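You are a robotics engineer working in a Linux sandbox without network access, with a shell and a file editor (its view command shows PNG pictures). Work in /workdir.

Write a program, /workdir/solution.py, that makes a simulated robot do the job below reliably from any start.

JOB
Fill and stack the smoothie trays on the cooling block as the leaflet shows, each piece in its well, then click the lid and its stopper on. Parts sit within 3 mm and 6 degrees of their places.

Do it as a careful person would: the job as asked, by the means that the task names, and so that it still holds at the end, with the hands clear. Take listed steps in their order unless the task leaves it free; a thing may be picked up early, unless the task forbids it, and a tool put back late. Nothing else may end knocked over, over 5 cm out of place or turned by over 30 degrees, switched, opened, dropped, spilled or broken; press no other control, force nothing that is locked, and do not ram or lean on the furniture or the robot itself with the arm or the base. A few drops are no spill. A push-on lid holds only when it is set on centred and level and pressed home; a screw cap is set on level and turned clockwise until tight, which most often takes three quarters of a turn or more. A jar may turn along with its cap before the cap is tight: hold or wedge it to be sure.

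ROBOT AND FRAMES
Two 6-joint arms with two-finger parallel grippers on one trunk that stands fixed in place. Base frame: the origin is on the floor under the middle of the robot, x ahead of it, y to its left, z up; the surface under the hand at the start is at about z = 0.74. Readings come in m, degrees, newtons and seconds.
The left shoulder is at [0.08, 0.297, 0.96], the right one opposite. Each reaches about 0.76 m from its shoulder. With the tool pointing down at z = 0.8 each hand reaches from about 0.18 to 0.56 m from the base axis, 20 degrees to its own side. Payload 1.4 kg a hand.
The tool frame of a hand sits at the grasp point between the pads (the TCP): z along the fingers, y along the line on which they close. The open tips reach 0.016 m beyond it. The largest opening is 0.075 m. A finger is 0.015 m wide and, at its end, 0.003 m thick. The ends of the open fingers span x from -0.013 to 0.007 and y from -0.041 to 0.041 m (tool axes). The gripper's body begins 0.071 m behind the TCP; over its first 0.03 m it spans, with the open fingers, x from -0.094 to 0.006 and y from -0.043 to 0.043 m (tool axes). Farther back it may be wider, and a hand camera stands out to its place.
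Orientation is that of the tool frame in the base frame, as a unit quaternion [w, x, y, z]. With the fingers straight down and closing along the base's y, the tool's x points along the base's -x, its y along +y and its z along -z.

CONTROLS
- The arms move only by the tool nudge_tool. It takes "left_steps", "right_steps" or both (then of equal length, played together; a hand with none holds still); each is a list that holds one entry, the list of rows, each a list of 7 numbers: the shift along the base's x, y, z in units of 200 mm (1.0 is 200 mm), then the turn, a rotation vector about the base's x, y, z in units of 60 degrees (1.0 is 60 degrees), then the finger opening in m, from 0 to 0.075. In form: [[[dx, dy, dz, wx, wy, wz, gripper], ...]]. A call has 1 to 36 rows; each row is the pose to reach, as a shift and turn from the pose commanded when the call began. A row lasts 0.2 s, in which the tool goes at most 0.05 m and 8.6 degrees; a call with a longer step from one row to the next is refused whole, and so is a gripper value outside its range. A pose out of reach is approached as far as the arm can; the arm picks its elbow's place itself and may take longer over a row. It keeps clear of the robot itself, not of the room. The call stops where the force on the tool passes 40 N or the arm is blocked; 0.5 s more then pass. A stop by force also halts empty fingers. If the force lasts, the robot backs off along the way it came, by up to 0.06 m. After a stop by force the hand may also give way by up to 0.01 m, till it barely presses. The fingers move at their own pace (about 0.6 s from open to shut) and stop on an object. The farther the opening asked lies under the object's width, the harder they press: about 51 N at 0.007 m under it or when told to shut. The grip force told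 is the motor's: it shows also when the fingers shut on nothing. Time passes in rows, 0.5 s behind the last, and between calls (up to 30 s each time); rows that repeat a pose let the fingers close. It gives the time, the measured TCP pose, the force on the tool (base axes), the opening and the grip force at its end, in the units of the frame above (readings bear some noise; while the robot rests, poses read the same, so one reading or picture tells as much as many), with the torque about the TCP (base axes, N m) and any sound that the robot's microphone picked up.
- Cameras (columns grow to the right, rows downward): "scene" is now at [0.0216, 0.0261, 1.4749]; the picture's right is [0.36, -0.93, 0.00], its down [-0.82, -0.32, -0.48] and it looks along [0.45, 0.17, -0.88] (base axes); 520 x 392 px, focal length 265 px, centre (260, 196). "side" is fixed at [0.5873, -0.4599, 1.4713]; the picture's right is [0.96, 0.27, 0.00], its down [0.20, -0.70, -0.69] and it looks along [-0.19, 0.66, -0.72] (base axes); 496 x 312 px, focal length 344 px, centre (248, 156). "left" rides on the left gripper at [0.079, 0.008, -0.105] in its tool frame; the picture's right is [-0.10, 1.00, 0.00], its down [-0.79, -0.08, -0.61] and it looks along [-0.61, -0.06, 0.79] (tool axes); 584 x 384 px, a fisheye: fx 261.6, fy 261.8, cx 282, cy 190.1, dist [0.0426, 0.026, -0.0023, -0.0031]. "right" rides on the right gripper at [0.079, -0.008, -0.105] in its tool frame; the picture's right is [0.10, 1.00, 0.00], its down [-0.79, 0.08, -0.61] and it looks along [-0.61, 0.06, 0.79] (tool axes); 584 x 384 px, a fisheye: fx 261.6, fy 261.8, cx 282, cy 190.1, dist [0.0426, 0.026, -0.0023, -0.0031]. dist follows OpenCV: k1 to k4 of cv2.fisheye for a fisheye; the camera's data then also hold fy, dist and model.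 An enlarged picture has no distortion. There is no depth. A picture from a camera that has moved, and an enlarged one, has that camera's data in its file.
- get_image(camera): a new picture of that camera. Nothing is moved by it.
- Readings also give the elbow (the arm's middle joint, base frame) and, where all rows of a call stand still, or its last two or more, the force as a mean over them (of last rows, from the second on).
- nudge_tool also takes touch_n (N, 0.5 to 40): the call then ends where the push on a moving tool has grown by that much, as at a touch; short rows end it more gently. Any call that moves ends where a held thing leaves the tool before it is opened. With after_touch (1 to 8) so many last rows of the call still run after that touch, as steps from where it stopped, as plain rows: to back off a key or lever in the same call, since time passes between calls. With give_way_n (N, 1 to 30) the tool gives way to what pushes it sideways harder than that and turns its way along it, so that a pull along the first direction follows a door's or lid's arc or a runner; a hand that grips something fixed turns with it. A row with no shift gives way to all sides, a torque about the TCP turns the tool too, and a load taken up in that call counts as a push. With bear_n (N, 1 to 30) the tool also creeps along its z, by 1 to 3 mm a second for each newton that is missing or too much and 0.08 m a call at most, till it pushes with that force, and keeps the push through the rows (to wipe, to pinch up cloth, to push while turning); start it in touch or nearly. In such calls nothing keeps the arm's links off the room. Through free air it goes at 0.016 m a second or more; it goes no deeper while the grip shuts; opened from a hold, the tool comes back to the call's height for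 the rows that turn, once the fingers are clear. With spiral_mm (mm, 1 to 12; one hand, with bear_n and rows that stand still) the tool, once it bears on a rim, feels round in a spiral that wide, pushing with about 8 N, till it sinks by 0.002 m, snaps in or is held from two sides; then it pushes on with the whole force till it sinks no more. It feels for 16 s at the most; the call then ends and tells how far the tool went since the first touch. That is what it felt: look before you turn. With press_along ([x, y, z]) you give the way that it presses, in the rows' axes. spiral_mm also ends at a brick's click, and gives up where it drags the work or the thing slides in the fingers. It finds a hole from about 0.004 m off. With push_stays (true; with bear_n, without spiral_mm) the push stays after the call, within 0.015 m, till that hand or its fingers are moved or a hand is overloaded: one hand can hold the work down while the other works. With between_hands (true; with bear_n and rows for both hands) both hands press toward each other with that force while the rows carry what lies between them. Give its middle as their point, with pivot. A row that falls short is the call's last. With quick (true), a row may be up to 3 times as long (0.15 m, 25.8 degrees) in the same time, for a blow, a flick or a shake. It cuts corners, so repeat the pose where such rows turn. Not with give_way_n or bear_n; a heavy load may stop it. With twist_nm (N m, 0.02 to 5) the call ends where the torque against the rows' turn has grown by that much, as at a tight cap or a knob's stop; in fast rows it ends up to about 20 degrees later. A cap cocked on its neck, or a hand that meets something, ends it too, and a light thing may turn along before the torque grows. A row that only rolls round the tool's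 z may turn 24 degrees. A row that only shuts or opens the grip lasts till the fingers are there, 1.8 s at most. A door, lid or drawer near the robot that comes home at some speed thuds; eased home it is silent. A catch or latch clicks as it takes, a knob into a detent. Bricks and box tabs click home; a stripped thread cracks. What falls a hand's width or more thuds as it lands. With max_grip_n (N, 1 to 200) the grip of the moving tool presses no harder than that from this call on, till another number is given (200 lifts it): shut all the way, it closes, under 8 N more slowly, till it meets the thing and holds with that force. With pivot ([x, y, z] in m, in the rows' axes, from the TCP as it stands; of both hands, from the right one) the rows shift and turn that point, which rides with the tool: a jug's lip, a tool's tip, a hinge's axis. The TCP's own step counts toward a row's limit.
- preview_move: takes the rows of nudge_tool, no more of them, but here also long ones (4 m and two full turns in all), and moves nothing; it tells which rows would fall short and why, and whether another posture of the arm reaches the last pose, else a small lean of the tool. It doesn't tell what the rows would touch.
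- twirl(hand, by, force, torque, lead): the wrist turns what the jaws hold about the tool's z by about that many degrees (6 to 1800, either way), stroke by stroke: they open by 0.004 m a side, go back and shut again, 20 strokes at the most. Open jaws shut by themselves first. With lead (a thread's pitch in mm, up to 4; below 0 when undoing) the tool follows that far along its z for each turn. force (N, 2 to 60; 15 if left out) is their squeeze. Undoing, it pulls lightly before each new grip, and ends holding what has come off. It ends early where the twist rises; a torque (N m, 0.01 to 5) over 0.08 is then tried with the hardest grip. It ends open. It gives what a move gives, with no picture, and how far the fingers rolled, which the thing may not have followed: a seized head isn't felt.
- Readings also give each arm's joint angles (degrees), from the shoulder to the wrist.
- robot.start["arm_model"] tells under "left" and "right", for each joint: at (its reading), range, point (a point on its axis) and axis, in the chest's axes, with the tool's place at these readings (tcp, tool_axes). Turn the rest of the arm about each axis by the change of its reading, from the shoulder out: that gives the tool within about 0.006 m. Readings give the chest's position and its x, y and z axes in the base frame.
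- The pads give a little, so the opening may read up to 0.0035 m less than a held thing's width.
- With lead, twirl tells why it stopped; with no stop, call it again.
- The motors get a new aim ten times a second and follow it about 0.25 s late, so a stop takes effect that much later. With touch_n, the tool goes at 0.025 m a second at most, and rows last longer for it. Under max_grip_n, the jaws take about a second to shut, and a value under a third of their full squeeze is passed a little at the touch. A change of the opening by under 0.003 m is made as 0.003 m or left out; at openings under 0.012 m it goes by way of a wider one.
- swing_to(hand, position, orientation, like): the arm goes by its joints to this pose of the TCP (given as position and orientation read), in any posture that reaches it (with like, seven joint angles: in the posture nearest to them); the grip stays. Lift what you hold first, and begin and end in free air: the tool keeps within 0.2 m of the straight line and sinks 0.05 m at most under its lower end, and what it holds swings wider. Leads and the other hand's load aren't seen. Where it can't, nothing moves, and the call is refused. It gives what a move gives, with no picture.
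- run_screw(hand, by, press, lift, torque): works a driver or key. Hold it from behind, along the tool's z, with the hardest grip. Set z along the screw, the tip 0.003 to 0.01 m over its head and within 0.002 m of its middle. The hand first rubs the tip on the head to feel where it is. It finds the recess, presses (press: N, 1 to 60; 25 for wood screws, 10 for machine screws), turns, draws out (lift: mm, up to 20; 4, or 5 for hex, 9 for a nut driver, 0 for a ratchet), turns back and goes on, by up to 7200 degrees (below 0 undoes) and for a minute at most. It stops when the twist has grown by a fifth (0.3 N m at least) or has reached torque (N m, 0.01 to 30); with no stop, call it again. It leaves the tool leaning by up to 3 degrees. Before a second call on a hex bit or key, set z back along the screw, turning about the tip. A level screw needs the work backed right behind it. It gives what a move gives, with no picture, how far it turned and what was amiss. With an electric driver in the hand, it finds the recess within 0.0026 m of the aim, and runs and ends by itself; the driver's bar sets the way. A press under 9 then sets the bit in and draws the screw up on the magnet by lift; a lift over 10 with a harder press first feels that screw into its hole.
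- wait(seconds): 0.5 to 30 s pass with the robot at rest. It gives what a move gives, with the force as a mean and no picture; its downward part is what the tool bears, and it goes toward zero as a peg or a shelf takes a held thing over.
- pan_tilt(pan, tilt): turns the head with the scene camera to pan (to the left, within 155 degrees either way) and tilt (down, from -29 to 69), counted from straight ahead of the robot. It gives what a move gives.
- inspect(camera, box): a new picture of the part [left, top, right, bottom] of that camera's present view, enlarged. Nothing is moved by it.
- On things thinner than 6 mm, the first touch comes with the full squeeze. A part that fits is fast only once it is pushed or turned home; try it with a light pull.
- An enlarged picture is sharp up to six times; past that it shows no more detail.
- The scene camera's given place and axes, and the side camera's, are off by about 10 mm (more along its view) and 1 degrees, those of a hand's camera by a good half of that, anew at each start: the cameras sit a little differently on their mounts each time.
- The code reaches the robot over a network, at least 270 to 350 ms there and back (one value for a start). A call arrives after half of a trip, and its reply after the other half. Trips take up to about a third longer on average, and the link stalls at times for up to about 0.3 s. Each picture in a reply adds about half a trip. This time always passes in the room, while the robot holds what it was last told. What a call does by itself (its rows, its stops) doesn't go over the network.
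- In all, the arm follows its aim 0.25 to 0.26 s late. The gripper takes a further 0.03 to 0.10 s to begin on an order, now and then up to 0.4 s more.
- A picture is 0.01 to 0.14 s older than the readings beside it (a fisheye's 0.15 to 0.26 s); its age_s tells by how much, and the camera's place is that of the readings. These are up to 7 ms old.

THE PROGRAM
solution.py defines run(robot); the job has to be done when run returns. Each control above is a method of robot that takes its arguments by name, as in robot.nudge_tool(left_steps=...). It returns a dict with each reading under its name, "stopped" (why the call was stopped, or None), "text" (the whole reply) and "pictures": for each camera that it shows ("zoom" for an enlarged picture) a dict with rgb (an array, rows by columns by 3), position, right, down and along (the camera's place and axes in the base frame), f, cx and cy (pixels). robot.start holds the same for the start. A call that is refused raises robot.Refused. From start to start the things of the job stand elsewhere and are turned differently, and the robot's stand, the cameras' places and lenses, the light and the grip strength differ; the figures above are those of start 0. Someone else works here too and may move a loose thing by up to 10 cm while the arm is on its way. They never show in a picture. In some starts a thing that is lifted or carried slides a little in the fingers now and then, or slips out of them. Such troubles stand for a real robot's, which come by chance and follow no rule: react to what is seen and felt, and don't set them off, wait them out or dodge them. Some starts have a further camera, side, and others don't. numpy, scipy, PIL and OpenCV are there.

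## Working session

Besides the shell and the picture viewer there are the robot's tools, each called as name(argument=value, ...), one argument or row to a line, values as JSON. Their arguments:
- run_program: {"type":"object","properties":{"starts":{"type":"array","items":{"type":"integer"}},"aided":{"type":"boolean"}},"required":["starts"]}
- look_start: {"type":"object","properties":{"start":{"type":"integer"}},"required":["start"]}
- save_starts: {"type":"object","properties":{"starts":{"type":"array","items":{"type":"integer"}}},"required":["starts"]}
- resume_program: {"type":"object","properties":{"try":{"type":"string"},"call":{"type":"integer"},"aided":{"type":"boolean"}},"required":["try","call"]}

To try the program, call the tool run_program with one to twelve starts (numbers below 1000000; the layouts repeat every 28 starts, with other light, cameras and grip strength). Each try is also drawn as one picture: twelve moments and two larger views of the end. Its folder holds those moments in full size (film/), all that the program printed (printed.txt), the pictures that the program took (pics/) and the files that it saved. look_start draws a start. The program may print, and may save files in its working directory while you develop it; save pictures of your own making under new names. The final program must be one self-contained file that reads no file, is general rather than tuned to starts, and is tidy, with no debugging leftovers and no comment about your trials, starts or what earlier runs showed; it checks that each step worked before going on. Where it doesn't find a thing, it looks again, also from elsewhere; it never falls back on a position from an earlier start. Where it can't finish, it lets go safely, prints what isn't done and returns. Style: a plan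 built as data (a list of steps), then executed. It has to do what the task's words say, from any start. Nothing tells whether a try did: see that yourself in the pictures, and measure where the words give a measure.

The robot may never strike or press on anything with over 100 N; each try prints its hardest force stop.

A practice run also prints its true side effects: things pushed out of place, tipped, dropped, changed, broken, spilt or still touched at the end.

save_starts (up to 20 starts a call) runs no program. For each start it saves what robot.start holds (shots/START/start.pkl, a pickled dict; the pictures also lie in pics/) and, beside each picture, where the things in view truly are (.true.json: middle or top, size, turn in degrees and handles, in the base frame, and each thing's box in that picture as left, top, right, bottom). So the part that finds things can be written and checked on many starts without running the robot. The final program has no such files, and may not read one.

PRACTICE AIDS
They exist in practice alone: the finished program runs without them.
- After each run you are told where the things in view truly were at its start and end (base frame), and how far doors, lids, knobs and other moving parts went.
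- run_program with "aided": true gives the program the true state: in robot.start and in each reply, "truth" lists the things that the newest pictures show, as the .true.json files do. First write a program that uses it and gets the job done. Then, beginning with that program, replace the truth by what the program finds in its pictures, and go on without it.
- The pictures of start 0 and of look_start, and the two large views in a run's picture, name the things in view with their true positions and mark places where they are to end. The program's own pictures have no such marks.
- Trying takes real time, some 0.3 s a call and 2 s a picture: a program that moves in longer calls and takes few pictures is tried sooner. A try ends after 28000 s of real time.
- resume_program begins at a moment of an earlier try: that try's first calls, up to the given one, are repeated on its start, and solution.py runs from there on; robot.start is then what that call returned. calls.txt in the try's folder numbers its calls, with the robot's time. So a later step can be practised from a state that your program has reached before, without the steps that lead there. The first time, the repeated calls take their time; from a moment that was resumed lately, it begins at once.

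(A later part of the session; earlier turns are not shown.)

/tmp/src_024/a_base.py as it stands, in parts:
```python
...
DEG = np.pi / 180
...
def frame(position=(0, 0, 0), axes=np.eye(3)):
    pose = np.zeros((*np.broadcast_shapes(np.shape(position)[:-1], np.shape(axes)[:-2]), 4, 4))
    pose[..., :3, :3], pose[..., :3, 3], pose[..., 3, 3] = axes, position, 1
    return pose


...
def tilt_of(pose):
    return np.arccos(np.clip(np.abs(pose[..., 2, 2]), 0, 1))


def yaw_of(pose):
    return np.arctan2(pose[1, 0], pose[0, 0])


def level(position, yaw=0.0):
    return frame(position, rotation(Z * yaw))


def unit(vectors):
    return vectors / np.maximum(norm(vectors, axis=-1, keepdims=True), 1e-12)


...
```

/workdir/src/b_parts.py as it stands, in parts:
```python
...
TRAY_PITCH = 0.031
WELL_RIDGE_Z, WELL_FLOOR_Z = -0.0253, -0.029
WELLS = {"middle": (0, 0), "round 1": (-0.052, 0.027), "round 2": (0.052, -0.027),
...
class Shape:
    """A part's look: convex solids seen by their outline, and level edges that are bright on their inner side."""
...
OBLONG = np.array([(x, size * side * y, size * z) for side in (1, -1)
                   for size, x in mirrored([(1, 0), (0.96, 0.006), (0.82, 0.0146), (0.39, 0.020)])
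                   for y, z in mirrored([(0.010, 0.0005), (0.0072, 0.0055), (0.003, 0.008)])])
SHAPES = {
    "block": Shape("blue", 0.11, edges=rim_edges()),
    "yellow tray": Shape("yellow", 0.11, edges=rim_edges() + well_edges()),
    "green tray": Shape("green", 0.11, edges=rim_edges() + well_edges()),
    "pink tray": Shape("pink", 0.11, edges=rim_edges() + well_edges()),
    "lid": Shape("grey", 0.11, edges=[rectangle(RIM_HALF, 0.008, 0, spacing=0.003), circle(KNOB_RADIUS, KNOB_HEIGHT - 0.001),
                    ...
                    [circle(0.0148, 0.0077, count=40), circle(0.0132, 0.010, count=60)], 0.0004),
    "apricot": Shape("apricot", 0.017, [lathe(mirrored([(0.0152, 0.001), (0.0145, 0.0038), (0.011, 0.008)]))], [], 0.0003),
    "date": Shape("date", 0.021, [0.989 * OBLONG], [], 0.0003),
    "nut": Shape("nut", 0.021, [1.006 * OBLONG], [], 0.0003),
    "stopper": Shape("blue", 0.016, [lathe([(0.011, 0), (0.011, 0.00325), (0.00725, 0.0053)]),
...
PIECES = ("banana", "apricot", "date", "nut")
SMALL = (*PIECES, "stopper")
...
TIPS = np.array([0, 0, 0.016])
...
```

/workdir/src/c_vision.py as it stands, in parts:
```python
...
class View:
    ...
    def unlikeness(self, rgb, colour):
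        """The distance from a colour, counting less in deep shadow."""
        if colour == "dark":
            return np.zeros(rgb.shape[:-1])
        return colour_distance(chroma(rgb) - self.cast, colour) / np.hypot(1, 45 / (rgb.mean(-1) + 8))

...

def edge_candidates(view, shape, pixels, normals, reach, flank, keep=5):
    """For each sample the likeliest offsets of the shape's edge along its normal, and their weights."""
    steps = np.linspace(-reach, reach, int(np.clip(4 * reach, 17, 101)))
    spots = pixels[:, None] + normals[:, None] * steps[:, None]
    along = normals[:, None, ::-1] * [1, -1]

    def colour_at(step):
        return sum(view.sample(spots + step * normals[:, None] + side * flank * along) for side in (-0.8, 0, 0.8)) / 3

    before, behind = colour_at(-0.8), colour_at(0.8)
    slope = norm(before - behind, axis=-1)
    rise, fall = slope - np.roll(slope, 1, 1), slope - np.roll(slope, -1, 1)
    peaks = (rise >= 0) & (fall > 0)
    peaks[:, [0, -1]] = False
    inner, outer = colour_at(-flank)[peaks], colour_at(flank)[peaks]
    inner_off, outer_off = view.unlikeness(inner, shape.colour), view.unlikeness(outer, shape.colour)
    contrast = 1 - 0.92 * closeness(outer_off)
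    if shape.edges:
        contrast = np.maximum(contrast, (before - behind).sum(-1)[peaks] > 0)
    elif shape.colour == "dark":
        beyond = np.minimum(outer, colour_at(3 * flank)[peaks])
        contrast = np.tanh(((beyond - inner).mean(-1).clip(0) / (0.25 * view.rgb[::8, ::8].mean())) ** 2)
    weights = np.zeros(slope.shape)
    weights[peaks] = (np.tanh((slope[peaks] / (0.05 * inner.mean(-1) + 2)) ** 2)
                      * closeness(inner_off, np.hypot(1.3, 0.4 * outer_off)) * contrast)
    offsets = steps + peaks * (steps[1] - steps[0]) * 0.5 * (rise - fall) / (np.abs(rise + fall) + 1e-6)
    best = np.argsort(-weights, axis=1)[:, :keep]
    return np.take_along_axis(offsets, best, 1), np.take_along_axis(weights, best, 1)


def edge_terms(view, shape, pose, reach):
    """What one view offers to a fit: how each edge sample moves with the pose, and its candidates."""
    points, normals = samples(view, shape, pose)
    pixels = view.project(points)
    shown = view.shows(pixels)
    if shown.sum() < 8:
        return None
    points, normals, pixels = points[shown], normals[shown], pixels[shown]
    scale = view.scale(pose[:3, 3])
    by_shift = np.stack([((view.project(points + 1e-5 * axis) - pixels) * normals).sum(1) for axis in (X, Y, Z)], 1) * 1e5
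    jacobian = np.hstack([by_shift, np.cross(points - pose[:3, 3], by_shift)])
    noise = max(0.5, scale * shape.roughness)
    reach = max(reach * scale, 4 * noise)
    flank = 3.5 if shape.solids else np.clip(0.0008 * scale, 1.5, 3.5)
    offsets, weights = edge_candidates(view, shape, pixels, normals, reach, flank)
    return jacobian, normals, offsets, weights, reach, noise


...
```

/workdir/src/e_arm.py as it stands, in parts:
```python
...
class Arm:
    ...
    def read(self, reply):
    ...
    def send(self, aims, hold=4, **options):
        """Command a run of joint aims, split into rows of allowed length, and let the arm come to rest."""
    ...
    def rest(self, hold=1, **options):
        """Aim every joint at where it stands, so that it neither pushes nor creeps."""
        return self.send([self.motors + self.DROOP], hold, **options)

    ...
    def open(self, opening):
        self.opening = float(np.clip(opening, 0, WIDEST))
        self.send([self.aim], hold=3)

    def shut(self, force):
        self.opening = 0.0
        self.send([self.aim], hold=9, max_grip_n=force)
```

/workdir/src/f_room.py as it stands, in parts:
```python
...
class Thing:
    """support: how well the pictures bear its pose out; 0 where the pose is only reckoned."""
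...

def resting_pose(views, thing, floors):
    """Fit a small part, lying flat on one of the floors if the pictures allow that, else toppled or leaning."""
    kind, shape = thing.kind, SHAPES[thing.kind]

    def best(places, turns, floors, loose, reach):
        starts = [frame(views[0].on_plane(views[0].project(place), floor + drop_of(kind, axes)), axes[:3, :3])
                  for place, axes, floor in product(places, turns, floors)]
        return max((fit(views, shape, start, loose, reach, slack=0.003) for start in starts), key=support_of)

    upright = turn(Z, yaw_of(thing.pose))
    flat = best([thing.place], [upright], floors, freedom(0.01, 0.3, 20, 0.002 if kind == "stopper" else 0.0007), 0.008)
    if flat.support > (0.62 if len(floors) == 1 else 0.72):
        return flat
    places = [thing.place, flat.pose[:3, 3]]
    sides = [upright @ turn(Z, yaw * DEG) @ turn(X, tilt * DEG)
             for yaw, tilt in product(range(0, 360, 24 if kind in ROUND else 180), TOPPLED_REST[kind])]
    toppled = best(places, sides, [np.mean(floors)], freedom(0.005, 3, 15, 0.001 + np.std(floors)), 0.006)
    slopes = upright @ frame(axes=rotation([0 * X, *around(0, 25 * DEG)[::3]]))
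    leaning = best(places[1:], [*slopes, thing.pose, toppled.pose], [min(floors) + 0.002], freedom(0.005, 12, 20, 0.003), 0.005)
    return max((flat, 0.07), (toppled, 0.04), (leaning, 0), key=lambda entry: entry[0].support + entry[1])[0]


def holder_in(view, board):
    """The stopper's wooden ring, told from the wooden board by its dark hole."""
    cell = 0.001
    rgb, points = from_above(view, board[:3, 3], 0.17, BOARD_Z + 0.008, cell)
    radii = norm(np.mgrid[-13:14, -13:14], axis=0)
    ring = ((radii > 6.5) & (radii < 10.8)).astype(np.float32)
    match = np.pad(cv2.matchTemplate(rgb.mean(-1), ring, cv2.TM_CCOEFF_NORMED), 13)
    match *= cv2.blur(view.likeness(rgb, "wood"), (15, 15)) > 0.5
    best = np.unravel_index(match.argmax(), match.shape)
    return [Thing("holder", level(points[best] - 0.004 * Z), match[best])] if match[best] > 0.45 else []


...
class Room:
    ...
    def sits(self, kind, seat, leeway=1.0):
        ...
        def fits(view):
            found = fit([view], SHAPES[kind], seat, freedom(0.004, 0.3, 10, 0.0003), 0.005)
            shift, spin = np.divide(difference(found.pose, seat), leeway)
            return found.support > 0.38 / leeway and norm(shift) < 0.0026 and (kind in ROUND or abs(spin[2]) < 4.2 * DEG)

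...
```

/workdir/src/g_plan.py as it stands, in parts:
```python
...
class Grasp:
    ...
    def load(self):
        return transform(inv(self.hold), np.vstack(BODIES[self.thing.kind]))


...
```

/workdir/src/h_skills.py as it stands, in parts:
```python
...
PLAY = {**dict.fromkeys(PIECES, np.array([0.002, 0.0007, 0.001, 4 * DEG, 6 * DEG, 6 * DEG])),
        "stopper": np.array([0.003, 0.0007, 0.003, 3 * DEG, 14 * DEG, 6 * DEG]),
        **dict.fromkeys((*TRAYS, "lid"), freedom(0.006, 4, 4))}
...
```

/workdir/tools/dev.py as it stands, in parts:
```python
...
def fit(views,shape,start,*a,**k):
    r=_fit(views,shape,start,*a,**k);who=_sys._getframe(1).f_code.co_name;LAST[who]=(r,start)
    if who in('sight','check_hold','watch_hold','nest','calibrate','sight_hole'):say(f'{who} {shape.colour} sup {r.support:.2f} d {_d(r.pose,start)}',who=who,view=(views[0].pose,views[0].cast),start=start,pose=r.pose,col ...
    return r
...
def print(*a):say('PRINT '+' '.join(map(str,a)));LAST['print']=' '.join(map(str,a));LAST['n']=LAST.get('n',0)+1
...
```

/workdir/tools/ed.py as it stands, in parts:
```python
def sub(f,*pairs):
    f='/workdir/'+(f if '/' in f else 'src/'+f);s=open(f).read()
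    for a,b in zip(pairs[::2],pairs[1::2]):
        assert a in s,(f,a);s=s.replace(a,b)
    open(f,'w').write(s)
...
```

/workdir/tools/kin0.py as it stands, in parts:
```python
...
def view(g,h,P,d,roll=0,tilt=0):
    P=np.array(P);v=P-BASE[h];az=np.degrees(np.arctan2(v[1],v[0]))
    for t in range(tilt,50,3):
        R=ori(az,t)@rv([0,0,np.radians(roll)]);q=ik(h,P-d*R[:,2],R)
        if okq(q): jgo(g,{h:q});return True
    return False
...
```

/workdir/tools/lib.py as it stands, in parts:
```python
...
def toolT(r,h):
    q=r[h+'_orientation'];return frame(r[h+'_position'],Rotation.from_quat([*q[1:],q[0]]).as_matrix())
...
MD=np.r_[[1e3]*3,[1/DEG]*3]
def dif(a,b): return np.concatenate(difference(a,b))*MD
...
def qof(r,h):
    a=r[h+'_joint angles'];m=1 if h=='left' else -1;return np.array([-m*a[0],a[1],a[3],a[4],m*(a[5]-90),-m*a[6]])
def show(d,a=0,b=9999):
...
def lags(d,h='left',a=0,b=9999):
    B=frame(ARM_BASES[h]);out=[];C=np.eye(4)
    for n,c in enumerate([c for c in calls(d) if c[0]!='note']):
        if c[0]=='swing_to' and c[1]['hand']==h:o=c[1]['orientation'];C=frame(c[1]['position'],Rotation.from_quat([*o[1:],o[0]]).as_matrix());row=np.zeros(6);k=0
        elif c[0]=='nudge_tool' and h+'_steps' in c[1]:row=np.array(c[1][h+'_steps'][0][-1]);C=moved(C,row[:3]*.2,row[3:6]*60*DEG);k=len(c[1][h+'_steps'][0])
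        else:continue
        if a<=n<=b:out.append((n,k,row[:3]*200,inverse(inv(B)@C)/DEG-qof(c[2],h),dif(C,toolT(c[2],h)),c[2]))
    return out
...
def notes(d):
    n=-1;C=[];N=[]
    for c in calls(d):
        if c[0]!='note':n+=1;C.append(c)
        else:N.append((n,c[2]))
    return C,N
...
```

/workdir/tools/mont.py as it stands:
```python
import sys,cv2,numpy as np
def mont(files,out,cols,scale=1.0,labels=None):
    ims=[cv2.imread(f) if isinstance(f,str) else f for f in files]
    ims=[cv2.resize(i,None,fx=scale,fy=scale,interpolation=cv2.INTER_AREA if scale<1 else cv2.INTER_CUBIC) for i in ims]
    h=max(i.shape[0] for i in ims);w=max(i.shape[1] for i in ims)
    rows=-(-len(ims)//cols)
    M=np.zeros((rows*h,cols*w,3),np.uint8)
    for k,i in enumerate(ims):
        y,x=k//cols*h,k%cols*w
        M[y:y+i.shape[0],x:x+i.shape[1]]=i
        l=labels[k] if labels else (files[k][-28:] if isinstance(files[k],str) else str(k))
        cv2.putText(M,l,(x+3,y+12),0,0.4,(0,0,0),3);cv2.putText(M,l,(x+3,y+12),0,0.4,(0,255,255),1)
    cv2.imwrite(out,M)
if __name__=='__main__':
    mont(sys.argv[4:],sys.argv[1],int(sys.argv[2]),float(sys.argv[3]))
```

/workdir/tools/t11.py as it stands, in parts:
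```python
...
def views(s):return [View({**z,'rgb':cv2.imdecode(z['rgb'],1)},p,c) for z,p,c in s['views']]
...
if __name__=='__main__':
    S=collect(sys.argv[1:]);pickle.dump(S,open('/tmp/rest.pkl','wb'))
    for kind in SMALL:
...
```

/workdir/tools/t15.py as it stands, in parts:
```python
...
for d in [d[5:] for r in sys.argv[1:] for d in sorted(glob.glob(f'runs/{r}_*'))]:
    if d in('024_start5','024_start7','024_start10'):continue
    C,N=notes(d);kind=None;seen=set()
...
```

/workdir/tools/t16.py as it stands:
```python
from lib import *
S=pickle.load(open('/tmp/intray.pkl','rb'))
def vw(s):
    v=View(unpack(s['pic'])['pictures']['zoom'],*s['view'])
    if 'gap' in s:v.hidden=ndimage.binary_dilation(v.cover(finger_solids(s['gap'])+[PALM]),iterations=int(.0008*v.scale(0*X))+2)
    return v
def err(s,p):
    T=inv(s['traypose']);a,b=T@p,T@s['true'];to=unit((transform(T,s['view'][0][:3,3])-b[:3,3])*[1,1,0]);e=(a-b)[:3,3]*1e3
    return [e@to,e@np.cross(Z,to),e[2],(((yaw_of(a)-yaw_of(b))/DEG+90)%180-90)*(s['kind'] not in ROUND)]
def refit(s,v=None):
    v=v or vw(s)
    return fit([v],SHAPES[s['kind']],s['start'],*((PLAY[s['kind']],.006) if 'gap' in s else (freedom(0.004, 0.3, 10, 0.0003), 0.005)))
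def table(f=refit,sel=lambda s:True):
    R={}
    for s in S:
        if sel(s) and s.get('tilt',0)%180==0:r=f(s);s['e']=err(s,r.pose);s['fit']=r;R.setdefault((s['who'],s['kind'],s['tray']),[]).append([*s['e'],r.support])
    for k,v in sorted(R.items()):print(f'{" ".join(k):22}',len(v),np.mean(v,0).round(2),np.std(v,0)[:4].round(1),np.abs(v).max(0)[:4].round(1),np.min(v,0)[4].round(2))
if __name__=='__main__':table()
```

```bash
cd /workdir && tools/r <<'E'
from t16 import *
import lib,inspect
src=open('src/c_vision.py').read();a=src.index('def edge_candidates');b=src.index('def edge_terms');base=src[a:b]
def variant(*p):
    s=base
    for x,y in zip(p[::2],p[1::2]):assert x in s;s=s.replace(x,y)
    exec(s,lib.__dict__)
print('true after placement')
for k in PIECES:
    A=np.array([[norm((s['true']-s['start'])[:2,3])*1e3,abs(err(s,s['start'])[3])] for s in S if s['who']=='sits' and s['kind']==k]);print(k,np.sort(A[:,0])[-8:].round(1),np.sort(A[:,1])[-8:].round(1))
sel=lambda s:s['kind'] in('date','nut','apricot') and s['who']=='sits'
dark='''    weights = np.zeros(slope.shape)''','''    if shape.colour=="date":contrast=np.maximum(contrast,%s*((behind-before).sum(-1)[peaks]>0))
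    weights = np.zeros(slope.shape)'''
tint='''    contrast = 1 - 0.92''','''    if shape.solids and not shape.edges:inner_off=np.minimum(inner_off,view.unlikeness((inner+8)/((outer+8)/(outer+8).mean(-1,keepdims=True))**%s-8,shape.colour))
    contrast = 1 - 0.92'''
for name,p in (('dark .7',(dark[0],dark[1]%.7)),('tint .5',(tint[0],tint[1]%.5)),('both',(dark[0],dark[1]%.7,tint[0],tint[1]%.5))):
    print(name);variant(*p);table(sel=sel)
E
```

```text
true after placement
banana [2.  2.2 2.2 2.4 2.5 2.6 2.6 4.3] [0. 0. 0. 0. 0. 0. 0. 0.]
apricot [2.  2.1 2.5 2.5 2.6 3.  3.3 4.6] [0. 0. 0. 0. 0. 0. 0. 0.]
date [2.7 2.7 2.7 3.1 3.2 3.8 3.9 4.8] [2. 2. 2. 2. 2. 2. 3. 4.]
nut [1.9 1.9 2.  2.9 2.9 3.5 3.8 5.8] [0. 1. 1. 1. 1. 1. 1. 2.]
dark .7
sits apricot green     2 [-0.49 -0.11 -0.    0.    0.73] [0.2 0.1 0.  0. ] [0.7 0.2 0.  0. ] 0.67
sits apricot pink      14 [-0.3  -0.34 -0.01  0.    0.62] [0.7 0.7 0.  0. ] [2.2 1.4 0.  0. ] 0.4
sits date pink         18 [-0.22 -0.08 -0.06  1.79  0.62] [0.6 0.8 0.  1.6] [1.3 1.3 0.1 5.4] 0.45
sits date yellow       14 [-0.49 -0.02 -0.01  0.8   0.71] [0.5 0.4 0.  1.8] [1.4 0.7 0.1 3.8] 0.59
sits nut green         25 [-0.72 -0.12  0.    0.65  0.68] [0.7 0.6 0.  1. ] [2.3 1.5 0.1 2.9] 0.47
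tint .5
sits apricot green     2 [-0.48 -0.12 -0.    0.    0.73] [0.2 0.1 0.  0. ] [0.7 0.2 0.  0. ] 0.68
sits apricot pink      14 [-0.14 -0.36 -0.01  0.    0.64] [0.4 0.6 0.  0. ] [1.  1.4 0.  0. ] 0.52
sits date pink         18 [-0.31 -0.07 -0.06  1.69  0.65] [1.  0.8 0.  1.5] [3.7 1.9 0.1 5.3] 0.49
sits date yellow       14 [-0.47 -0.1  -0.01  0.54  0.71] [0.5 0.6 0.  1.8] [1.4 1.7 0.1 3.6] 0.61
sits nut green         25 [-0.72 -0.24  0.01  0.82  0.7 ] [0.7 0.7 0.  1.1] [2.3 1.5 0.1 2.9] 0.53
both
sits apricot green     2 [-0.48 -0.12 -0.    0.    0.73] [0.2 0.1 0.  0. ] [0.7 0.2 0.  0. ] 0.68
sits apricot pink      14 [-0.14 -0.36 -0.01  0.    0.64] [0.4 0.6 0.  0. ] [1.  1.4 0.  0. ] 0.52
sits date pink         18 [-0.31 -0.07 -0.06  1.7   0.65] [1.  0.8 0.  1.5] [3.7 1.9 0.1 5.4] 0.49
sits date yellow       14 [-0.47 -0.1  -0.01  0.58  0.71] [0.5 0.6 0.  1.8] [1.4 1.7 0.1 3.7] 0.59
sits nut green         25 [-0.72 -0.24  0.01  0.82  0.7 ] [0.7 0.7 0.  1.1] [2.3 1.5 0.1 2.9] 0.53
```

```bash
cd /workdir && cat > tools/t17.py <<'E'
"""per placement: own estimate at release vs head measurement, in tool-horizontal axes (toward camera, across)"""
from lib import *
A=[]
for d in [d[5:] for r in sys.argv[1:] for d in sorted(glob.glob(f'runs/{r}_*'))]:
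    C,N=notes(d);cur=None
    for n,k in N:
        m=k.get('msg','')
        if m.startswith('approach'):kind=m.split()[2]
        if k.get('who')=='settle':calls_=k['calls']
        if m.startswith('lowered h') and kind in PIECES and k['state']['held'][6]:
            h=k['state']['held'];T=k['goal']@h[4];to=unit(T[:3,:3]@[.6,0,-.8]*[1,1,0]);B=np.array([to,np.cross(Z,to),Z]);off=np.array(m.split('[')[1][:-1].split(),float)
            if n+1<len(C) and 'left_position' in C[n+1][2]:
                i=max(i for i in range(n+1) if 'left_position' in C[i][2]);cur=dict(n=n,B=B,off=B@off[:3],tilt=norm(off[3:5]),open=B@dif(toolT(C[n+1][2],h[0])@frame(TIPS),toolT(C[i][2],h[0])@frame(TIPS))[:3],goal=k['goal'],re=h[2][2,3]>.77,lean=tilt_of(T)/DEG,skew=np.arcsin(T[2,1])/DEG,calls=calls_,w=h[5])
        if k.get('who')=='sits' and cur and norm(k['seat'][:3,3]-cur['goal'][:3,3])<.012:
            e=cur['B']@dif(k['pose'],k['seat'])[:3];r=(e-cur['off'])[:2];A.append((kind,cur['re'],[*e[:2],*cur['off'],*cur['open'],*r,*(r-cur['open'][:2]),cur['calls']]))
            if norm(e)>2.2:print(d[4:],cur['n'],kind,'re' if cur['re'] else '',f"w {cur['w']} lean {cur['lean']:.0f} skew {cur['skew']:.0f} tilt {cur['tilt']:.1f} calls {cur['calls']} off",cur['off'].round(1),'open',cur['open'].round(1),'final',e[:2].round(1))
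            cur=None
print('final(2) off(3) open(3) resid(2) resid-open(2) calls')
for k in PIECES:
    v=[a[2] for a in A if a[0]==k and not a[1]];print(k,len(v),np.mean(v,0).round(1),'\n        ',np.std(v,0).round(1))
E
tools/r tools/t17.py 028
```

```text
start10 105 date  w 0.02 lean 6 skew -2 tilt 0.3 calls 5 off [0.3 1.  2.6] open [-0.1 -0.2  0.1] final [2.1 1.6]
start10 306 banana  w 0.031 lean 9 skew 0 tilt 0.3 calls 2 off [-0.4 -0.2  2.5] open [-0.1  0.2  0. ] final [-2.3  1.1]
start10 380 nut  w 0.04 lean 31 skew -1 tilt 1.2 calls 5 off [-1.7 -0.7  3.3] open [ 0.4 -4.4  0.7] final [-2.8 -1.7]
start10 755 date re w 0.02 lean 18 skew 9 tilt 0.5 calls 4 off [-0.1 -0.5  1.7] open [-0.1 -0.   0.2] final [ 1.9 -4.2]
start10 791 date re w 0.02 lean 7 skew -1 tilt 0.4 calls 5 off [ 1.6 -0.1  0.8] open [-0.4  0.7  1. ] final [3.1 0.1]
start10 898 date  w 0.02 lean 16 skew 0 tilt 1.8 calls 2 off [-0.7 -0.4  2. ] open [-0.1 -4.4  0.3] final [ 2.7 -1.9]
start10 972 date re w 0.04 lean 10 skew -0 tilt 1.3 calls 5 off [-0.2 -1.9  3.1] open [ 0.4  1.4 -0.4] final [ 2.6 -1.5]
start10 1068 apricot  w 0.031 lean 3 skew -1 tilt 3.2 calls 5 off [-0.1  1.5  0.6] open [-0.3  2.4  1.2] final [1.8 2.7]
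start10 1156 apricot  w 0.031 lean 3 skew 3 tilt 0.3 calls 5 off [1.  0.  3.1] open [-0.2 -0.2  0. ] final [2.4 0.4]
start26 107 date  w 0.02 lean 5 skew -1 tilt 0.2 calls 2 off [-0.5  0.1  2.4] open [-0.  -0.1  0. ] final [2.2 0.6]
start26 139 date  w 0.02 lean 6 skew -2 tilt 0.5 calls 2 off [ 0.4 -0.   1.8] open [ 0.5  0.6 -0. ] final [2.3 0.6]
start26 495 nut  w 0.04 lean 16 skew -0 tilt 0.7 calls 5 off [-0.2 -1.5  3.1] open [-1.8 -1.   0.7] final [-4.  -2.2]
start26 763 date  w 0.02 lean 13 skew -0 tilt 0.1 calls 1 off [-0.8 -0.2  2.1] open [-0.3  0.8  0.1] final [2.2 1.1]
start26 967 apricot  w 0.031 lean 16 skew 1 tilt 2.5 calls 3 off [-0.5  0.1  2.2] open [ 0.7  2.2 -0.1] final [-0.1  2.2]
start5 112 date  w 0.02 lean 13 skew -3 tilt 0.4 calls 5 off [0.9 0.1 2.2] open [-0.2  3.7  0.2] final [1.3 2.7]
start5 331 nut  w 0.02 lean 30 skew 2 tilt 7.4 calls 5 off [-1.8 -0.5  3. ] open [ 3.2 -3.3 -2.1] final [ 0.4 -3. ]
start5 567 date re w 0.02 lean 23 skew -1 tilt 0.8 calls 5 off [-1.3  0.3  3.6] open [-0.2  0.4  0.4] final [-3.3 -3.3]
start5 596 date re w 0.02 lean 22 skew -2 tilt 0.1 calls 1 off [-0.3  0.4  3.5] open [-0.  -0.2 -0.1] final [2.7 0. ]
start5 710 date  w 0.02 lean 39 skew 0 tilt 1.2 calls 5 off [-1.  -0.8  3.2] open [-0.6 -2.1  0.2] final [-0.8 -2.4]
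start7 206 banana  w 0.031 lean 16 skew -1 tilt 0.2 calls 2 off [ 0.6 -0.3  2.5] open [-0.   0.2  0. ] final [1.3 2. ]
final(2) off(3) open(3) resid(2) resid-open(2) calls
banana 21 [-0.3  0.4 -0.   0.   2.5 -0.2  0.1  0.2 -0.3  0.4 -0.1  0.3  2.8] 
         [0.9 0.7 0.6 0.4 0.5 0.5 1.  0.3 0.8 0.7 0.8 1.1 1.3]
apricot 9 [ 1.2  0.1 -0.  -0.   2.2  0.3  0.7  0.   1.2  0.1  1.  -0.6  3.4] 
         [0.9 1.4 0.5 0.7 0.7 0.5 1.  0.5 0.6 1.1 0.8 1.  1.3]
date 14 [ 1.4  0.2 -0.1 -0.   2.4 -0.1 -0.   0.1  1.5  0.3  1.6  0.3  2.7] 
         [0.9 1.3 0.5 0.5 0.5 0.4 1.7 0.3 1.  1.1 1.  1.1 1.7]
nut 7 [-1.1 -0.9 -0.9 -0.3  2.9  0.5 -1.4 -0.4 -0.2 -0.6 -0.7  0.7  4. ] 
         [1.6 1.3 0.8 0.7 0.4 1.4 1.7 1.1 1.7 0.9 0.8 1.2 1.4]
```

```bash
cd /workdir && tools/r <<'E'
from lib import *
for d,a,b in (('028_start10',896,900),('028_start5',108,114),('028_start10',377,382),('028_start5',327,333)):
    print(d);show(d,a,b);print([(n,l.round(1).tolist()) for n,k,r,l,_,_ in lags(d,'left',b-2,b-1)])
E
```

```text
028_start10
896 inspect left
   # check_hold date sup 0.75 d [-0.5 -0.0 0.0 0.5 1.9 0.1]
897 l 6 d -3.2 0.3 -9.1 | p 376.0 172.0 853.0 | q -22.1 20.0 109.8 39.3 4.6 -17.4 | F 1 -1 1 | g 18.7 5.4  
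898 l 5 d 4.1 0.1 6.1 | p 376.9 173.2 853.1 | q -21.8 20.0 109.7 39.4 4.5 -17.5 | F -2 -0 -0 | g 18.7 5.1  
   # settle 2 calls miss 0.8/0.8 off [0.7 0.3 -0.5 1.3 1.2 0.2]
   # lowered h 2.5 miss 0.8 off [0.7 0.3 2.0 1.3 1.2 0.2]
899 l 4 d 0.0 0.0 0.0 | p 377.4 177.3 853.4 | q -21.4 20.0 109.7 39.7 5.0 -17.4 | F 0 1 1 | g 31.7 0.0  
900 l 9 d 0.0 2.0 18.2 | p 375.4 176.0 868.9 | q -21.7 20.0 105.9 45.5 5.3 -18.2 | F -2 1 -0 | g 31.7 0.1  
[(898, [0.6, -0.2, -1.0, 0.9, -1.3, 0.1]), (899, [0.2, -0.2, -1.0, 0.6, -1.8, 0.0])]
028_start5
108 l 6 d 0.1 1.3 -3.4 | p 558.8 319.0 796.1 | q 3.3 57.4 60.8 48.6 -3.3 -0.6 | F 3 1 0 | g 19.6 1.5  
109 l 5 d -0.3 -0.1 -0.6 | p 559.1 318.1 795.8 | q 3.4 57.4 60.8 48.5 -3.7 -0.6 | F 0 0 0 | g 19.6 1.4  
110 l 6 d -0.5 -0.7 -0.8 | p 557.1 317.8 793.0 | q 3.3 57.4 61.5 48.1 -3.6 -0.6 | F 3 0 1 | g 19.6 1.5  
111 l 5 d 3.7 -0.4 9.1 | p 558.1 317.5 797.1 | q 3.3 57.4 60.5 49.0 -3.6 -0.6 | F -3 -0 -1 | g 19.6 1.2  
112 l 6 d -3.2 -0.2 -7.6 | p 557.1 317.7 794.0 | q 3.3 57.4 61.3 48.4 -3.6 -0.6 | F 2 0 1 | g 19.6 1.5  
   # settle 5 calls miss 1.0/0.8 off [-0.9 -0.1 -0.3 -0.1 0.4 0.2]
   # lowered h 2.5 miss 1.0 off [-0.9 -0.1 2.2 -0.1 0.4 0.2]
113 l 4 d 0.0 0.0 0.0 | p 557.2 314.2 794.2 | q 3.1 57.4 61.3 48.4 -4.3 -0.7 | F 0 0 -1 | g 31.4 0.0  
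114 l 9 d 1.9 -1.4 25.4 | p 557.3 314.5 814.9 | q 3.2 57.3 56.5 54.2 -4.4 -0.5 | F -3 -1 -1 | g 31.4 0.1  
[(112, [0.0, -0.2, 0.6, -0.8, -0.0, 0.0]), (113, [0.2, -0.2, 0.6, -0.8, 0.7, 0.1])]
028_start10
377 l 6 d -2.3 0.9 0.7 | p 484.4 225.2 823.3 | q -2.9 44.3 79.9 59.1 -32.8 91.3 | F 2 -0 3 | g 39.5 6.0  
378 l 6 d -2.5 0.8 0.3 | p 484.1 224.9 823.1 | q -3.0 44.0 80.5 58.7 -32.8 91.3 | F 4 1 4 | g 39.5 6.0  
379 l 6 d 6.6 -0.3 2.4 | p 484.5 225.0 823.2 | q -3.0 44.0 80.5 58.6 -32.8 91.3 | F 3 0 2 | g 39.5 5.9  
380 l 6 d 0.4 0.7 -0.2 | p 484.5 225.4 823.2 | q -2.9 44.0 80.5 58.6 -32.8 91.3 | F 1 -0 2 | g 39.5 6.2  
   # settle 5 calls miss 2.0/0.8 off [0.5 -1.8 0.8 -0.5 -1.1 0.5]
   # lowered h 2.5 miss 2.0 off [0.5 -1.8 3.3 -0.5 -1.1 0.5]
381 l 4 d 0.0 0.0 0.0 | p 488.7 225.3 823.9 | q -2.9 43.9 80.5 57.6 -32.7 91.3 | F 2 0 2 | g 50.0 0.1  
382 l 8 d 5.8 -9.3 23.9 | p 487.1 223.4 837.7 | q -3.0 44.0 77.1 62.5 -33.0 91.4 | F -2 -1 -2 | g 50.4 0.0  
[(380, [-0.1, -0.2, -0.1, 0.0, 2.3, 0.0]), (381, [-0.1, -0.1, -0.1, 1.0, 2.2, 0.0])]
028_start5
327 l 6 d -1.3 -6.5 -4.3 | p 457.6 255.0 823.1 | q -8.2 25.9 110.5 21.0 7.1 -10.6 | F 2 -0 2 | g 19.2 5.1  
328 l 6 d -0.8 -1.4 -0.7 | p 457.6 254.8 823.0 | q -8.3 25.9 110.6 20.9 7.1 -10.5 | F 1 -0 2 | g 19.2 4.6  
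329 l 6 d -0.1 3.0 -0.4 | p 457.6 255.3 823.0 | q -8.2 25.9 110.6 20.9 7.1 -10.5 | F 2 -0 3 | g 19.2 5.1  
330 l 6 d -0.4 0.8 -0.4 | p 457.9 256.2 822.9 | q -8.1 25.8 110.8 20.6 7.2 -10.5 | F 2 -1 4 | g 19.2 5.3  
331 l 6 d -7.6 -0.9 -1.3 | p 457.6 256.4 822.9 | q -8.0 25.8 110.8 20.6 7.0 -10.5 | F 4 -1 4 | g 19.2 4.5  
   # settle 5 calls miss 1.6/0.8 off [1.8 0.6 0.5 1.6 7.2 1.0]
   # lowered h 2.5 miss 1.6 off [1.8 0.6 3.0 1.6 7.2 1.0]
332 l 4 d 0.0 0.0 0.0 | p 454.3 259.3 820.8 | q -7.9 25.7 111.4 20.6 7.5 -10.3 | F 2 2 0 | g 31.4 0.0  
333 l 8 d 11.7 1.4 25.8 | p 453.8 259.4 838.1 | q -8.0 25.7 106.3 28.6 7.8 -10.5 | F -2 1 -1 | g 31.4 0.0  
[(331, [-0.1, -0.2, 1.2, 1.0, -0.8, -0.0]), (332, [-0.2, -0.1, 0.6, 1.0, -1.3, -0.2])]
```

```bash
cd /workdir && tools/r <<'E'
from t16 import *
for i,s in enumerate(S):
    if s['who']=='hold' and s['kind'] in('date','apricot') and s['thing'][2,3]<.77:
        nx=[t for t in S[i:i+7] if t['who']=='sits' and t['d']==s['d'] and t['kind']==s['kind'] and norm(abs((inv(t['traypose'])@t['true'])[:2,3]-(inv(s['traypose'])@s['true'])[:2,3]))<.01]
        print(s['d'][2:],s['n'],s['kind'][:4],s['tray'][:4],'thing z',round(s['thing'][2,3]*1e3,1),'hold err',np.round(err(s,s['pose']),1)[:3],'drift',dif(s['pose'],s['planned']).round(1)[[0,2,4]],'off',(s['off']*MD)[:3].round(1))
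# free-air: joints told to stay
M=[]
for d in ('028_start5','028_start26'):
    C,N=notes(d);free=set()
    for n,k in N:
        if k.get('who')=='settle' and k['tol'] in(.0025,.002):free|=set(range(n-k['calls']+1,n+1))
    prev=None
    for n,k,r,lag,_,rep in lags(d,'left'):
        q=qof(rep,'left')
        if n in free and prev is not None:M.append(np.where(abs(lag+q-prev-[0,-.18,-.12,0,0,0])<.12,q-prev,np.nan))
        prev=q
M=abs(np.array(M));print(np.sum(M>=0,0),np.sum(M>.15,0),np.sum(M>.35,0),np.nanmax(M,0))
E
```

```text
4_start18 141 date yell thing z 757.1 hold err [0.9 0.7 1.2] drift [-3.4 -0.3  0.9] off [-0.4 -0.1 -0.4]
4_start2 468 date yell thing z 747.7 hold err [2.7 0.6 2.7] drift [3.  2.  8.5] off [ 0.4 -2.2  2.3]
4_start2 1050 date pink thing z 757.7 hold err [-1.1 -0.3 -1.9] drift [-0.7  0.8 -1.1] off [ 0.7 -0.7  0.3]
4_start2 1177 apri pink thing z 753.8 hold err [ 0.1 -0.5  0.9] drift [ 1.6  1.6 -8.4] off [0.3 0.4 0.4]
4_start2 1208 apri pink thing z 758.4 hold err [-1.2  0.1 -0.1] drift [-1.1 -0.6  2.2] off [-0.1  0.1 -0.8]
4_start21 385 date yell thing z 747.8 hold err [-1.5  0.2 -1.1] drift [-1.   0.7 -0.5] off [0.3 0.3 0.3]
4_start23 174 date yell thing z 757.6 hold err [-0.1  0.4  0.5] drift [-1.2  0.2  0.6] off [-0.2 -0.7 -0.4]
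4_start23 437 apri gree thing z 758.3 hold err [-1.8  0.  -0.8] drift [-1.4  0.1  1.5] off [-0.6 -0.2 -0.4]
4_start23 774 date pink thing z 757.6 hold err [-1.1  0.5 -0.7] drift [-2.8 -0.2  2.5] off [-0.3  0.2  0.2]
4_start23 882 apri pink thing z 752.2 hold err [-0.   0.6  0.5] drift [ 1.   0.9 -5.3] off [ 0.7 -0.5  0.1]
4_start24 394 date yell thing z 757.6 hold err [-0.5  0.1  0.1] drift [ 0.9  0.7 -0.1] off [ 0.4 -0.6  0.7]
4_start26 293 date yell thing z 757.8 hold err [-0.3 -0.6 -1. ] drift [-0.4  1.  -0.8] off [-1.  -0.4  0.3]
4_start26 917 date pink thing z 757.9 hold err [-2.9  0.2 -1.5] drift [-0.3  0.3 -0.7] off [-0.3  0.4 -1.1]
4_start26 1116 apri pink thing z 758.3 hold err [-1.8 -0.5 -0.5] drift [0.2 1.7 3.8] off [ 0.9 -0.4  0.4]
4_start26 1168 apri pink thing z 758.5 hold err [ 0.2 -0.1  0.5] drift [0.7 0.3 2.7] off [ 0.9 -0.5  0.6]
8_start10 212 date yell thing z 758.0 hold err [-0.9 -0.2 -0.5] drift [-1.2  0.1 -1.9] off [ 0.2 -0.7  0.7]
8_start10 719 date pink thing z 758.2 hold err [-1.5  0.2 -0.7] drift [ 1.   1.3 -0.9] off [ 0.7 -1.7  1.6]
8_start10 1063 apri pink thing z 758.4 hold err [-2.7  0.9 -1.8] drift [-2.2  0.3  2.9] off [-0.6  1.5 -1.2]
8_start10 1151 apri pink thing z 758.3 hold err [-1.9  0.6 -2.3] drift [-1.2  0.6  0.5] off [-0.2 -1.1 -1.1]
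8_start26 137 date yell thing z 758.2 hold err [-0.9 -0.3 -0.6] drift [ 0.9  1.3 -1.6] off [ 0.1 -1.1  0.8]
8_start26 762 date pink thing z 758.3 hold err [-1.8 -0.4 -0.5] drift [ 0.1  0.5 -1.6] off [0.4 0.8 0.2]
8_start26 916 apri pink thing z 758.5 hold err [-0.6  0.1 -1.3] drift [-0.5  0.9 -5. ] off [ 0.4 -0.6 -0.7]
8_start26 964 apri pink thing z 758.5 hold err [-0.8  0.3 -0.2] drift [-0.1 -0.1  1.1] off [ 0.6 -0.3  0.3]
8_start5 415 apri gree thing z 758.1 hold err [-1.4  0.5 -2.6] drift [-1.8  1.  -6.1] off [-0.9  0.3 -0.5]
8_start5 535 date pink thing z 758.1 hold err [-0.9  0.1 -0.5] drift [-0.8 -0.1 -1.7] off [-0.6  0.2 -0.2]
8_start5 705 date pink thing z 758.1 hold err [-1.2 -0.8  0.5] drift [-1.6 -0.5  1.6] off [ 0.6 -0.6 -0.2]
8_start5 786 apri pink thing z 757.9 hold err [-0.9  0.3 -0.1] drift [-1.6  0.2 -1.4] off [-0.7  0.2 -0.5]
8_start7 145 date yell thing z 757.7 hold err [ 0.1 -0.1 -0.5] drift [-0.6  0.5 -3.1] off [0.7 0.1 0.1]
[32 93  9  8 76 86] [0 1 0 0 4 0] [0 0 0 0 0 0] [0.1 0.2 0.1 0.1 0.2 0.1]
```

```bash
cd /workdir; tools/r <<'E'
from t16 import *
ap=SHAPES['apricot'].solids[0]
for kind,base,scs in (('date',OBLONG,([.989]*3,[.975]*3,[1,.95,1],[1,.96,.96],[.99,.97,.97])),('nut',OBLONG,([1.006]*3,[1]*3)),('apricot',ap,([1]*3,[.985,.985,1],[.99,.99,.95]))):
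    A=[(s,vw(s)) for s in S if s['who']=='hold' and s['kind']==kind]
    for sc in scs:
        sh=Shape(kind,SHAPES[kind].radius,[base*sc],[],.0003);R=[]
        for s,v in A:
            f=fit([v],sh,s['pose'],np.r_[.01,.003,.01,PLAY['date'][3:]],.003);R.append([*err(s,f.pose)[:3],f.support])
        print(kind,sc,np.mean(R,0).round(2),np.std(R,0).round(2))
E
tools/r tools/t11.py 024 028 | head -5; cat > tools/t18.py <<'E'
from t11 import *
import lib
src=open('src/f_room.py').read();a=src.index('def resting_pose');b=src.index('def holder_in');s=src[a:b]
s=s[:s.index('    return max((flat')].replace('if flat.support >','if 0 and flat.support >')+'    return flat,toppled,leaning\n';exec(s,lib.__dict__)
S=pickle.load(open('/tmp/rest.pkl','rb'));R=[]
for s in S:
    if not s['truth'] or not(s['sup']<.62 or tilt_of(s['pose'])>1*DEG or s['truth']['tilt']%180>3):continue
    V=views(s);th=Thing(s['kind'],level(s['start'][:3,3],yaw_of(s['start'])));F=lib.resting_pose(V,th,s['floors'])
    R.append((s['d'],s['n'],s['kind'],min(s['truth']['tilt'],180-s['truth']['tilt']),len(s['floors']),s['floors'][0]>.76,[f.support for f in F],[err(s,f.pose) for f in F]))
pickle.dump(R,open('/tmp/rest3.pkl','wb'))
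for name,sel in (('flat',lambda t:t<4),('lean',lambda t:4<=t<48),('top',lambda t:t>=48)):
  for nf in (1,2):
    print(name,nf,' '.join(f"{r[2][0]}{'*'*int(r[5])}{r[6][0]*100:.0f}{(r[6][1]-r[6][0])*100:+.0f}{(r[6][2]-r[6][0])*100:+.0f}" for r in sorted(R,key=lambda r:r[2]) if sel(r[3]) and min(r[4],2)==nf))
E
tools/r tools/t18.py
```

```text
date [0.989, 0.989, 0.989] [-2.2   0.01 -1.84  0.69] [1.84 0.51 1.96 0.1 ]
date [0.975, 0.975, 0.975] [-1.19  0.03 -0.76  0.7 ] [1.74 0.54 1.91 0.1 ]
date [1, 0.95, 1] [-0.29 -0.02  0.02  0.69] [1.68 0.45 1.58 0.1 ]
date [1, 0.96, 0.96] [-0.69 -0.01 -0.34  0.7 ] [1.73 0.47 1.69 0.1 ]
date [0.99, 0.97, 0.97] [-1.2   0.02 -0.78  0.7 ] [1.6  0.53 1.68 0.1 ]
nut [1.006, 1.006, 1.006] [-0.2   0.02  0.18  0.74] [1.12 0.45 1.1  0.12]
nut [1, 1, 1] [ 0.37 -0.01  0.71  0.74] [1.15 0.47 1.16 0.11]
apricot [1, 1, 1] [-1.49  0.26 -1.53  0.57] [1.57 0.44 2.09 0.08]
apricot [0.985, 0.985, 1] [-0.41  0.23 -0.17  0.57] [1.81 0.42 2.1  0.07]
apricot [0.99, 0.99, 0.95] [-0.46  0.25 -0.23  0.57] [2.12 0.44 2.36 0.07]
banana 92 [0.33 0.56 0.65 0.89]
apricot 33 [0.57 0.61 0.65 0.73]
date 90 [0.56 0.64 0.71 0.8 ]
nut 58 [0.52 0.57 0.67 0.88]
stopper 7 [0.72 0.76 0.81 0.88]
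flat 1 a*57-6+7 a58-8+3 a*49-5+6 a*60-10+6 a61-22+2 a61-5+6 b59-17+3 b58-15+4 b62-19+5 b62-24+3 b48-10+18 b*56-5+4 b*58-11-1 b*51+7-3 b59-17+5 b62-16+3 b58-14+5 b62-26+2 b59-17+4 b60-21+5 d*52+3+13 d*56+3+14 d*53+5+8 d*49-4+10 d*61-11+10 d*50+2+10 d*52+2+13 d*56-12+4 d*54+2+9 n54-17+2 n61-13+0 n57-19+2 n57-18+1 n62-21+3 n59-16+2 n60-26+3 n61-27+1 n53+18+20
flat 2 d71-11+6 d70-9+5 n61-12+4 n51-6+3 n58-1+5
lean 1 a*63-5+4 b*53-4+22 d*44+6+27 d*38-4+29
lean 2 a62-9+8 a65-16+8 a64-22+7 a61-20+11 a63-22+8 a51-0+13 a50+7+19 b45+9+33 b51+5+25 b53+5+18 b48+1+27 b46+12+30 b45+2+20
top 1 b30+32+31 b24+30+30 b34+21+6 b*39-0+3 b30+37+37 b24+33+33 b27+40+40 b30+20+17 b22+31+32 b32+26+28 b30+32+31 b36+20+20 b37+18+18 b42+10+10 b33+20+19 d36+45+46 d56+21+23 d41+32+35 d47+27+28 d39+42+45 d50+24+30 n34+23+24 n39+10+14 n33+27+27 n37+19+19 n31+25+30 n39+14+19 n60+6+12 n41+26+24 n56+6+11 n*46+19+22 n42+27+28 n56+11+13 n36+40+44 n42+39+42 n44+44+44 n56+34+35 n45+41+43 n57+33+35 n47+38+39 n53+35+37 n46+42+42 n58+30+33
top 2 b33+56+56 b37+53+52 b36+58+58 b35+56+49 b35+57+57 b36+55+56 b31+57+57 b34+55+55 b34+55+55 b34+58+58 b34+55+57 b30+60+60 b33+58+58 d42+34+34 d43+35+35 d60+22+22 d59+24+24 d41+36+37 d41+37+37 d49+19+28 d43+33+34 n62+25+25 n63+27+26 n39+35+36 n39+36+36
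```

```bash
cd /workdir && tools/r <<'E'
from ed import *
sub('b_parts.py','[0.989 * OBLONG]','[OBLONG * [1, 0.955, 1]]','[1.006 * OBLONG]','[OBLONG * 1.005]','(0.0152, 0.001), (0.0145, 0.0038), (0.011, 0.008)','(0.015, 0.001), (0.0143, 0.0038), (0.0108, 0.008)','-0.0253, -0.029','-0.0253, -0.0286')
sub('f_room.py','(0.62 if len(floors) == 1 else 0.72)','(0.66 if len(floors) == 1 else 0.72)','''    return max((flat, 0.07), (toppled, 0.04), (leaning, 0), key=lambda entry: entry[0].support + entry[1])[0]''','''    doubts = [(flat, 0), (toppled, 0.045), (leaning, 0.16 if len(floors) == 1 else 0.07)]
    return max(doubts, key=lambda entry: entry[0].support - entry[1])[0]''','abs(spin[2]) < 4.2 * DEG','abs(spin[2]) < 8 * DEG')
sub('e_arm.py','''        return self.send([self.motors + self.DROOP], hold, **options)''','''        return self.send([self.motors + self.DROOP if self.anchored else self.aim], hold, **options)''','self.send([self.aim], hold=3)','self.rest(hold=3)','self.send([self.aim], hold=9, max_grip_n=force)','self.rest(hold=9, max_grip_n=force)')
from lib import *
for d in [d[5:] for r in ('024','028') for d in sorted(glob.glob(f'runs/{r}_*'))]:
    if d in('024_start5','024_start7'):continue
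    C,N=notes(d)
    for n,k in N:
        m=k.get('msg','')
        if m.startswith('approach'):kind=m.split()[2];i=0
        if k.get('who')=='check_hold':
            e=dif(k['pose'],k['start']);i+=1
            if kind in SMALL and (norm(e[:3])>(2 if i>1 else 4) or norm(e[3:])>9):print(d,n,kind,i,round(k['sup'],2),e.round(1))
    print(d,[(n,c[2]['stopped'][:60]) for n,c in enumerate(C) if c[2].get('stopped') and 'le' in c[2]['stopped'] and 'force' not in c[2]['stopped']][:3])
E
```

```text
024_start1 []
024_start10 748 banana 1 0.63 [-1.9  0.6 -0.6 -0.  10.1 -1. ]
024_start10 1232 stopper 5 0.77 [ -3.1  -0.   -0.4   0.4 -14.8   0.4]
024_start10 1255 stopper 8 0.77 [-2.2 -0.1  0.7 -0.3 -7.2 -2. ]
024_start10 []
024_start11 []
024_start13 []
024_start18 []
024_start2 []
024_start21 1067 banana 3 0.25 [ -0.5   0.3  -0.2  -2.6 -11.    2.1]
024_start21 1073 banana 4 0.32 [ 3.1  0.8  0.7 -4.  -0.8  4. ]
024_start21 []
024_start23 []
024_start24 []
024_start26 []
028_start10 963 date 2 0.81 [ 0.1 -0.  -0.2 -0.2 -9.4  0. ]
028_start10 1025 banana 2 0.81 [-0.1 -0.1 -0.3 -0.7  9.3 -0.3]
028_start10 []
028_start26 []
028_start5 []
028_start7 []
```

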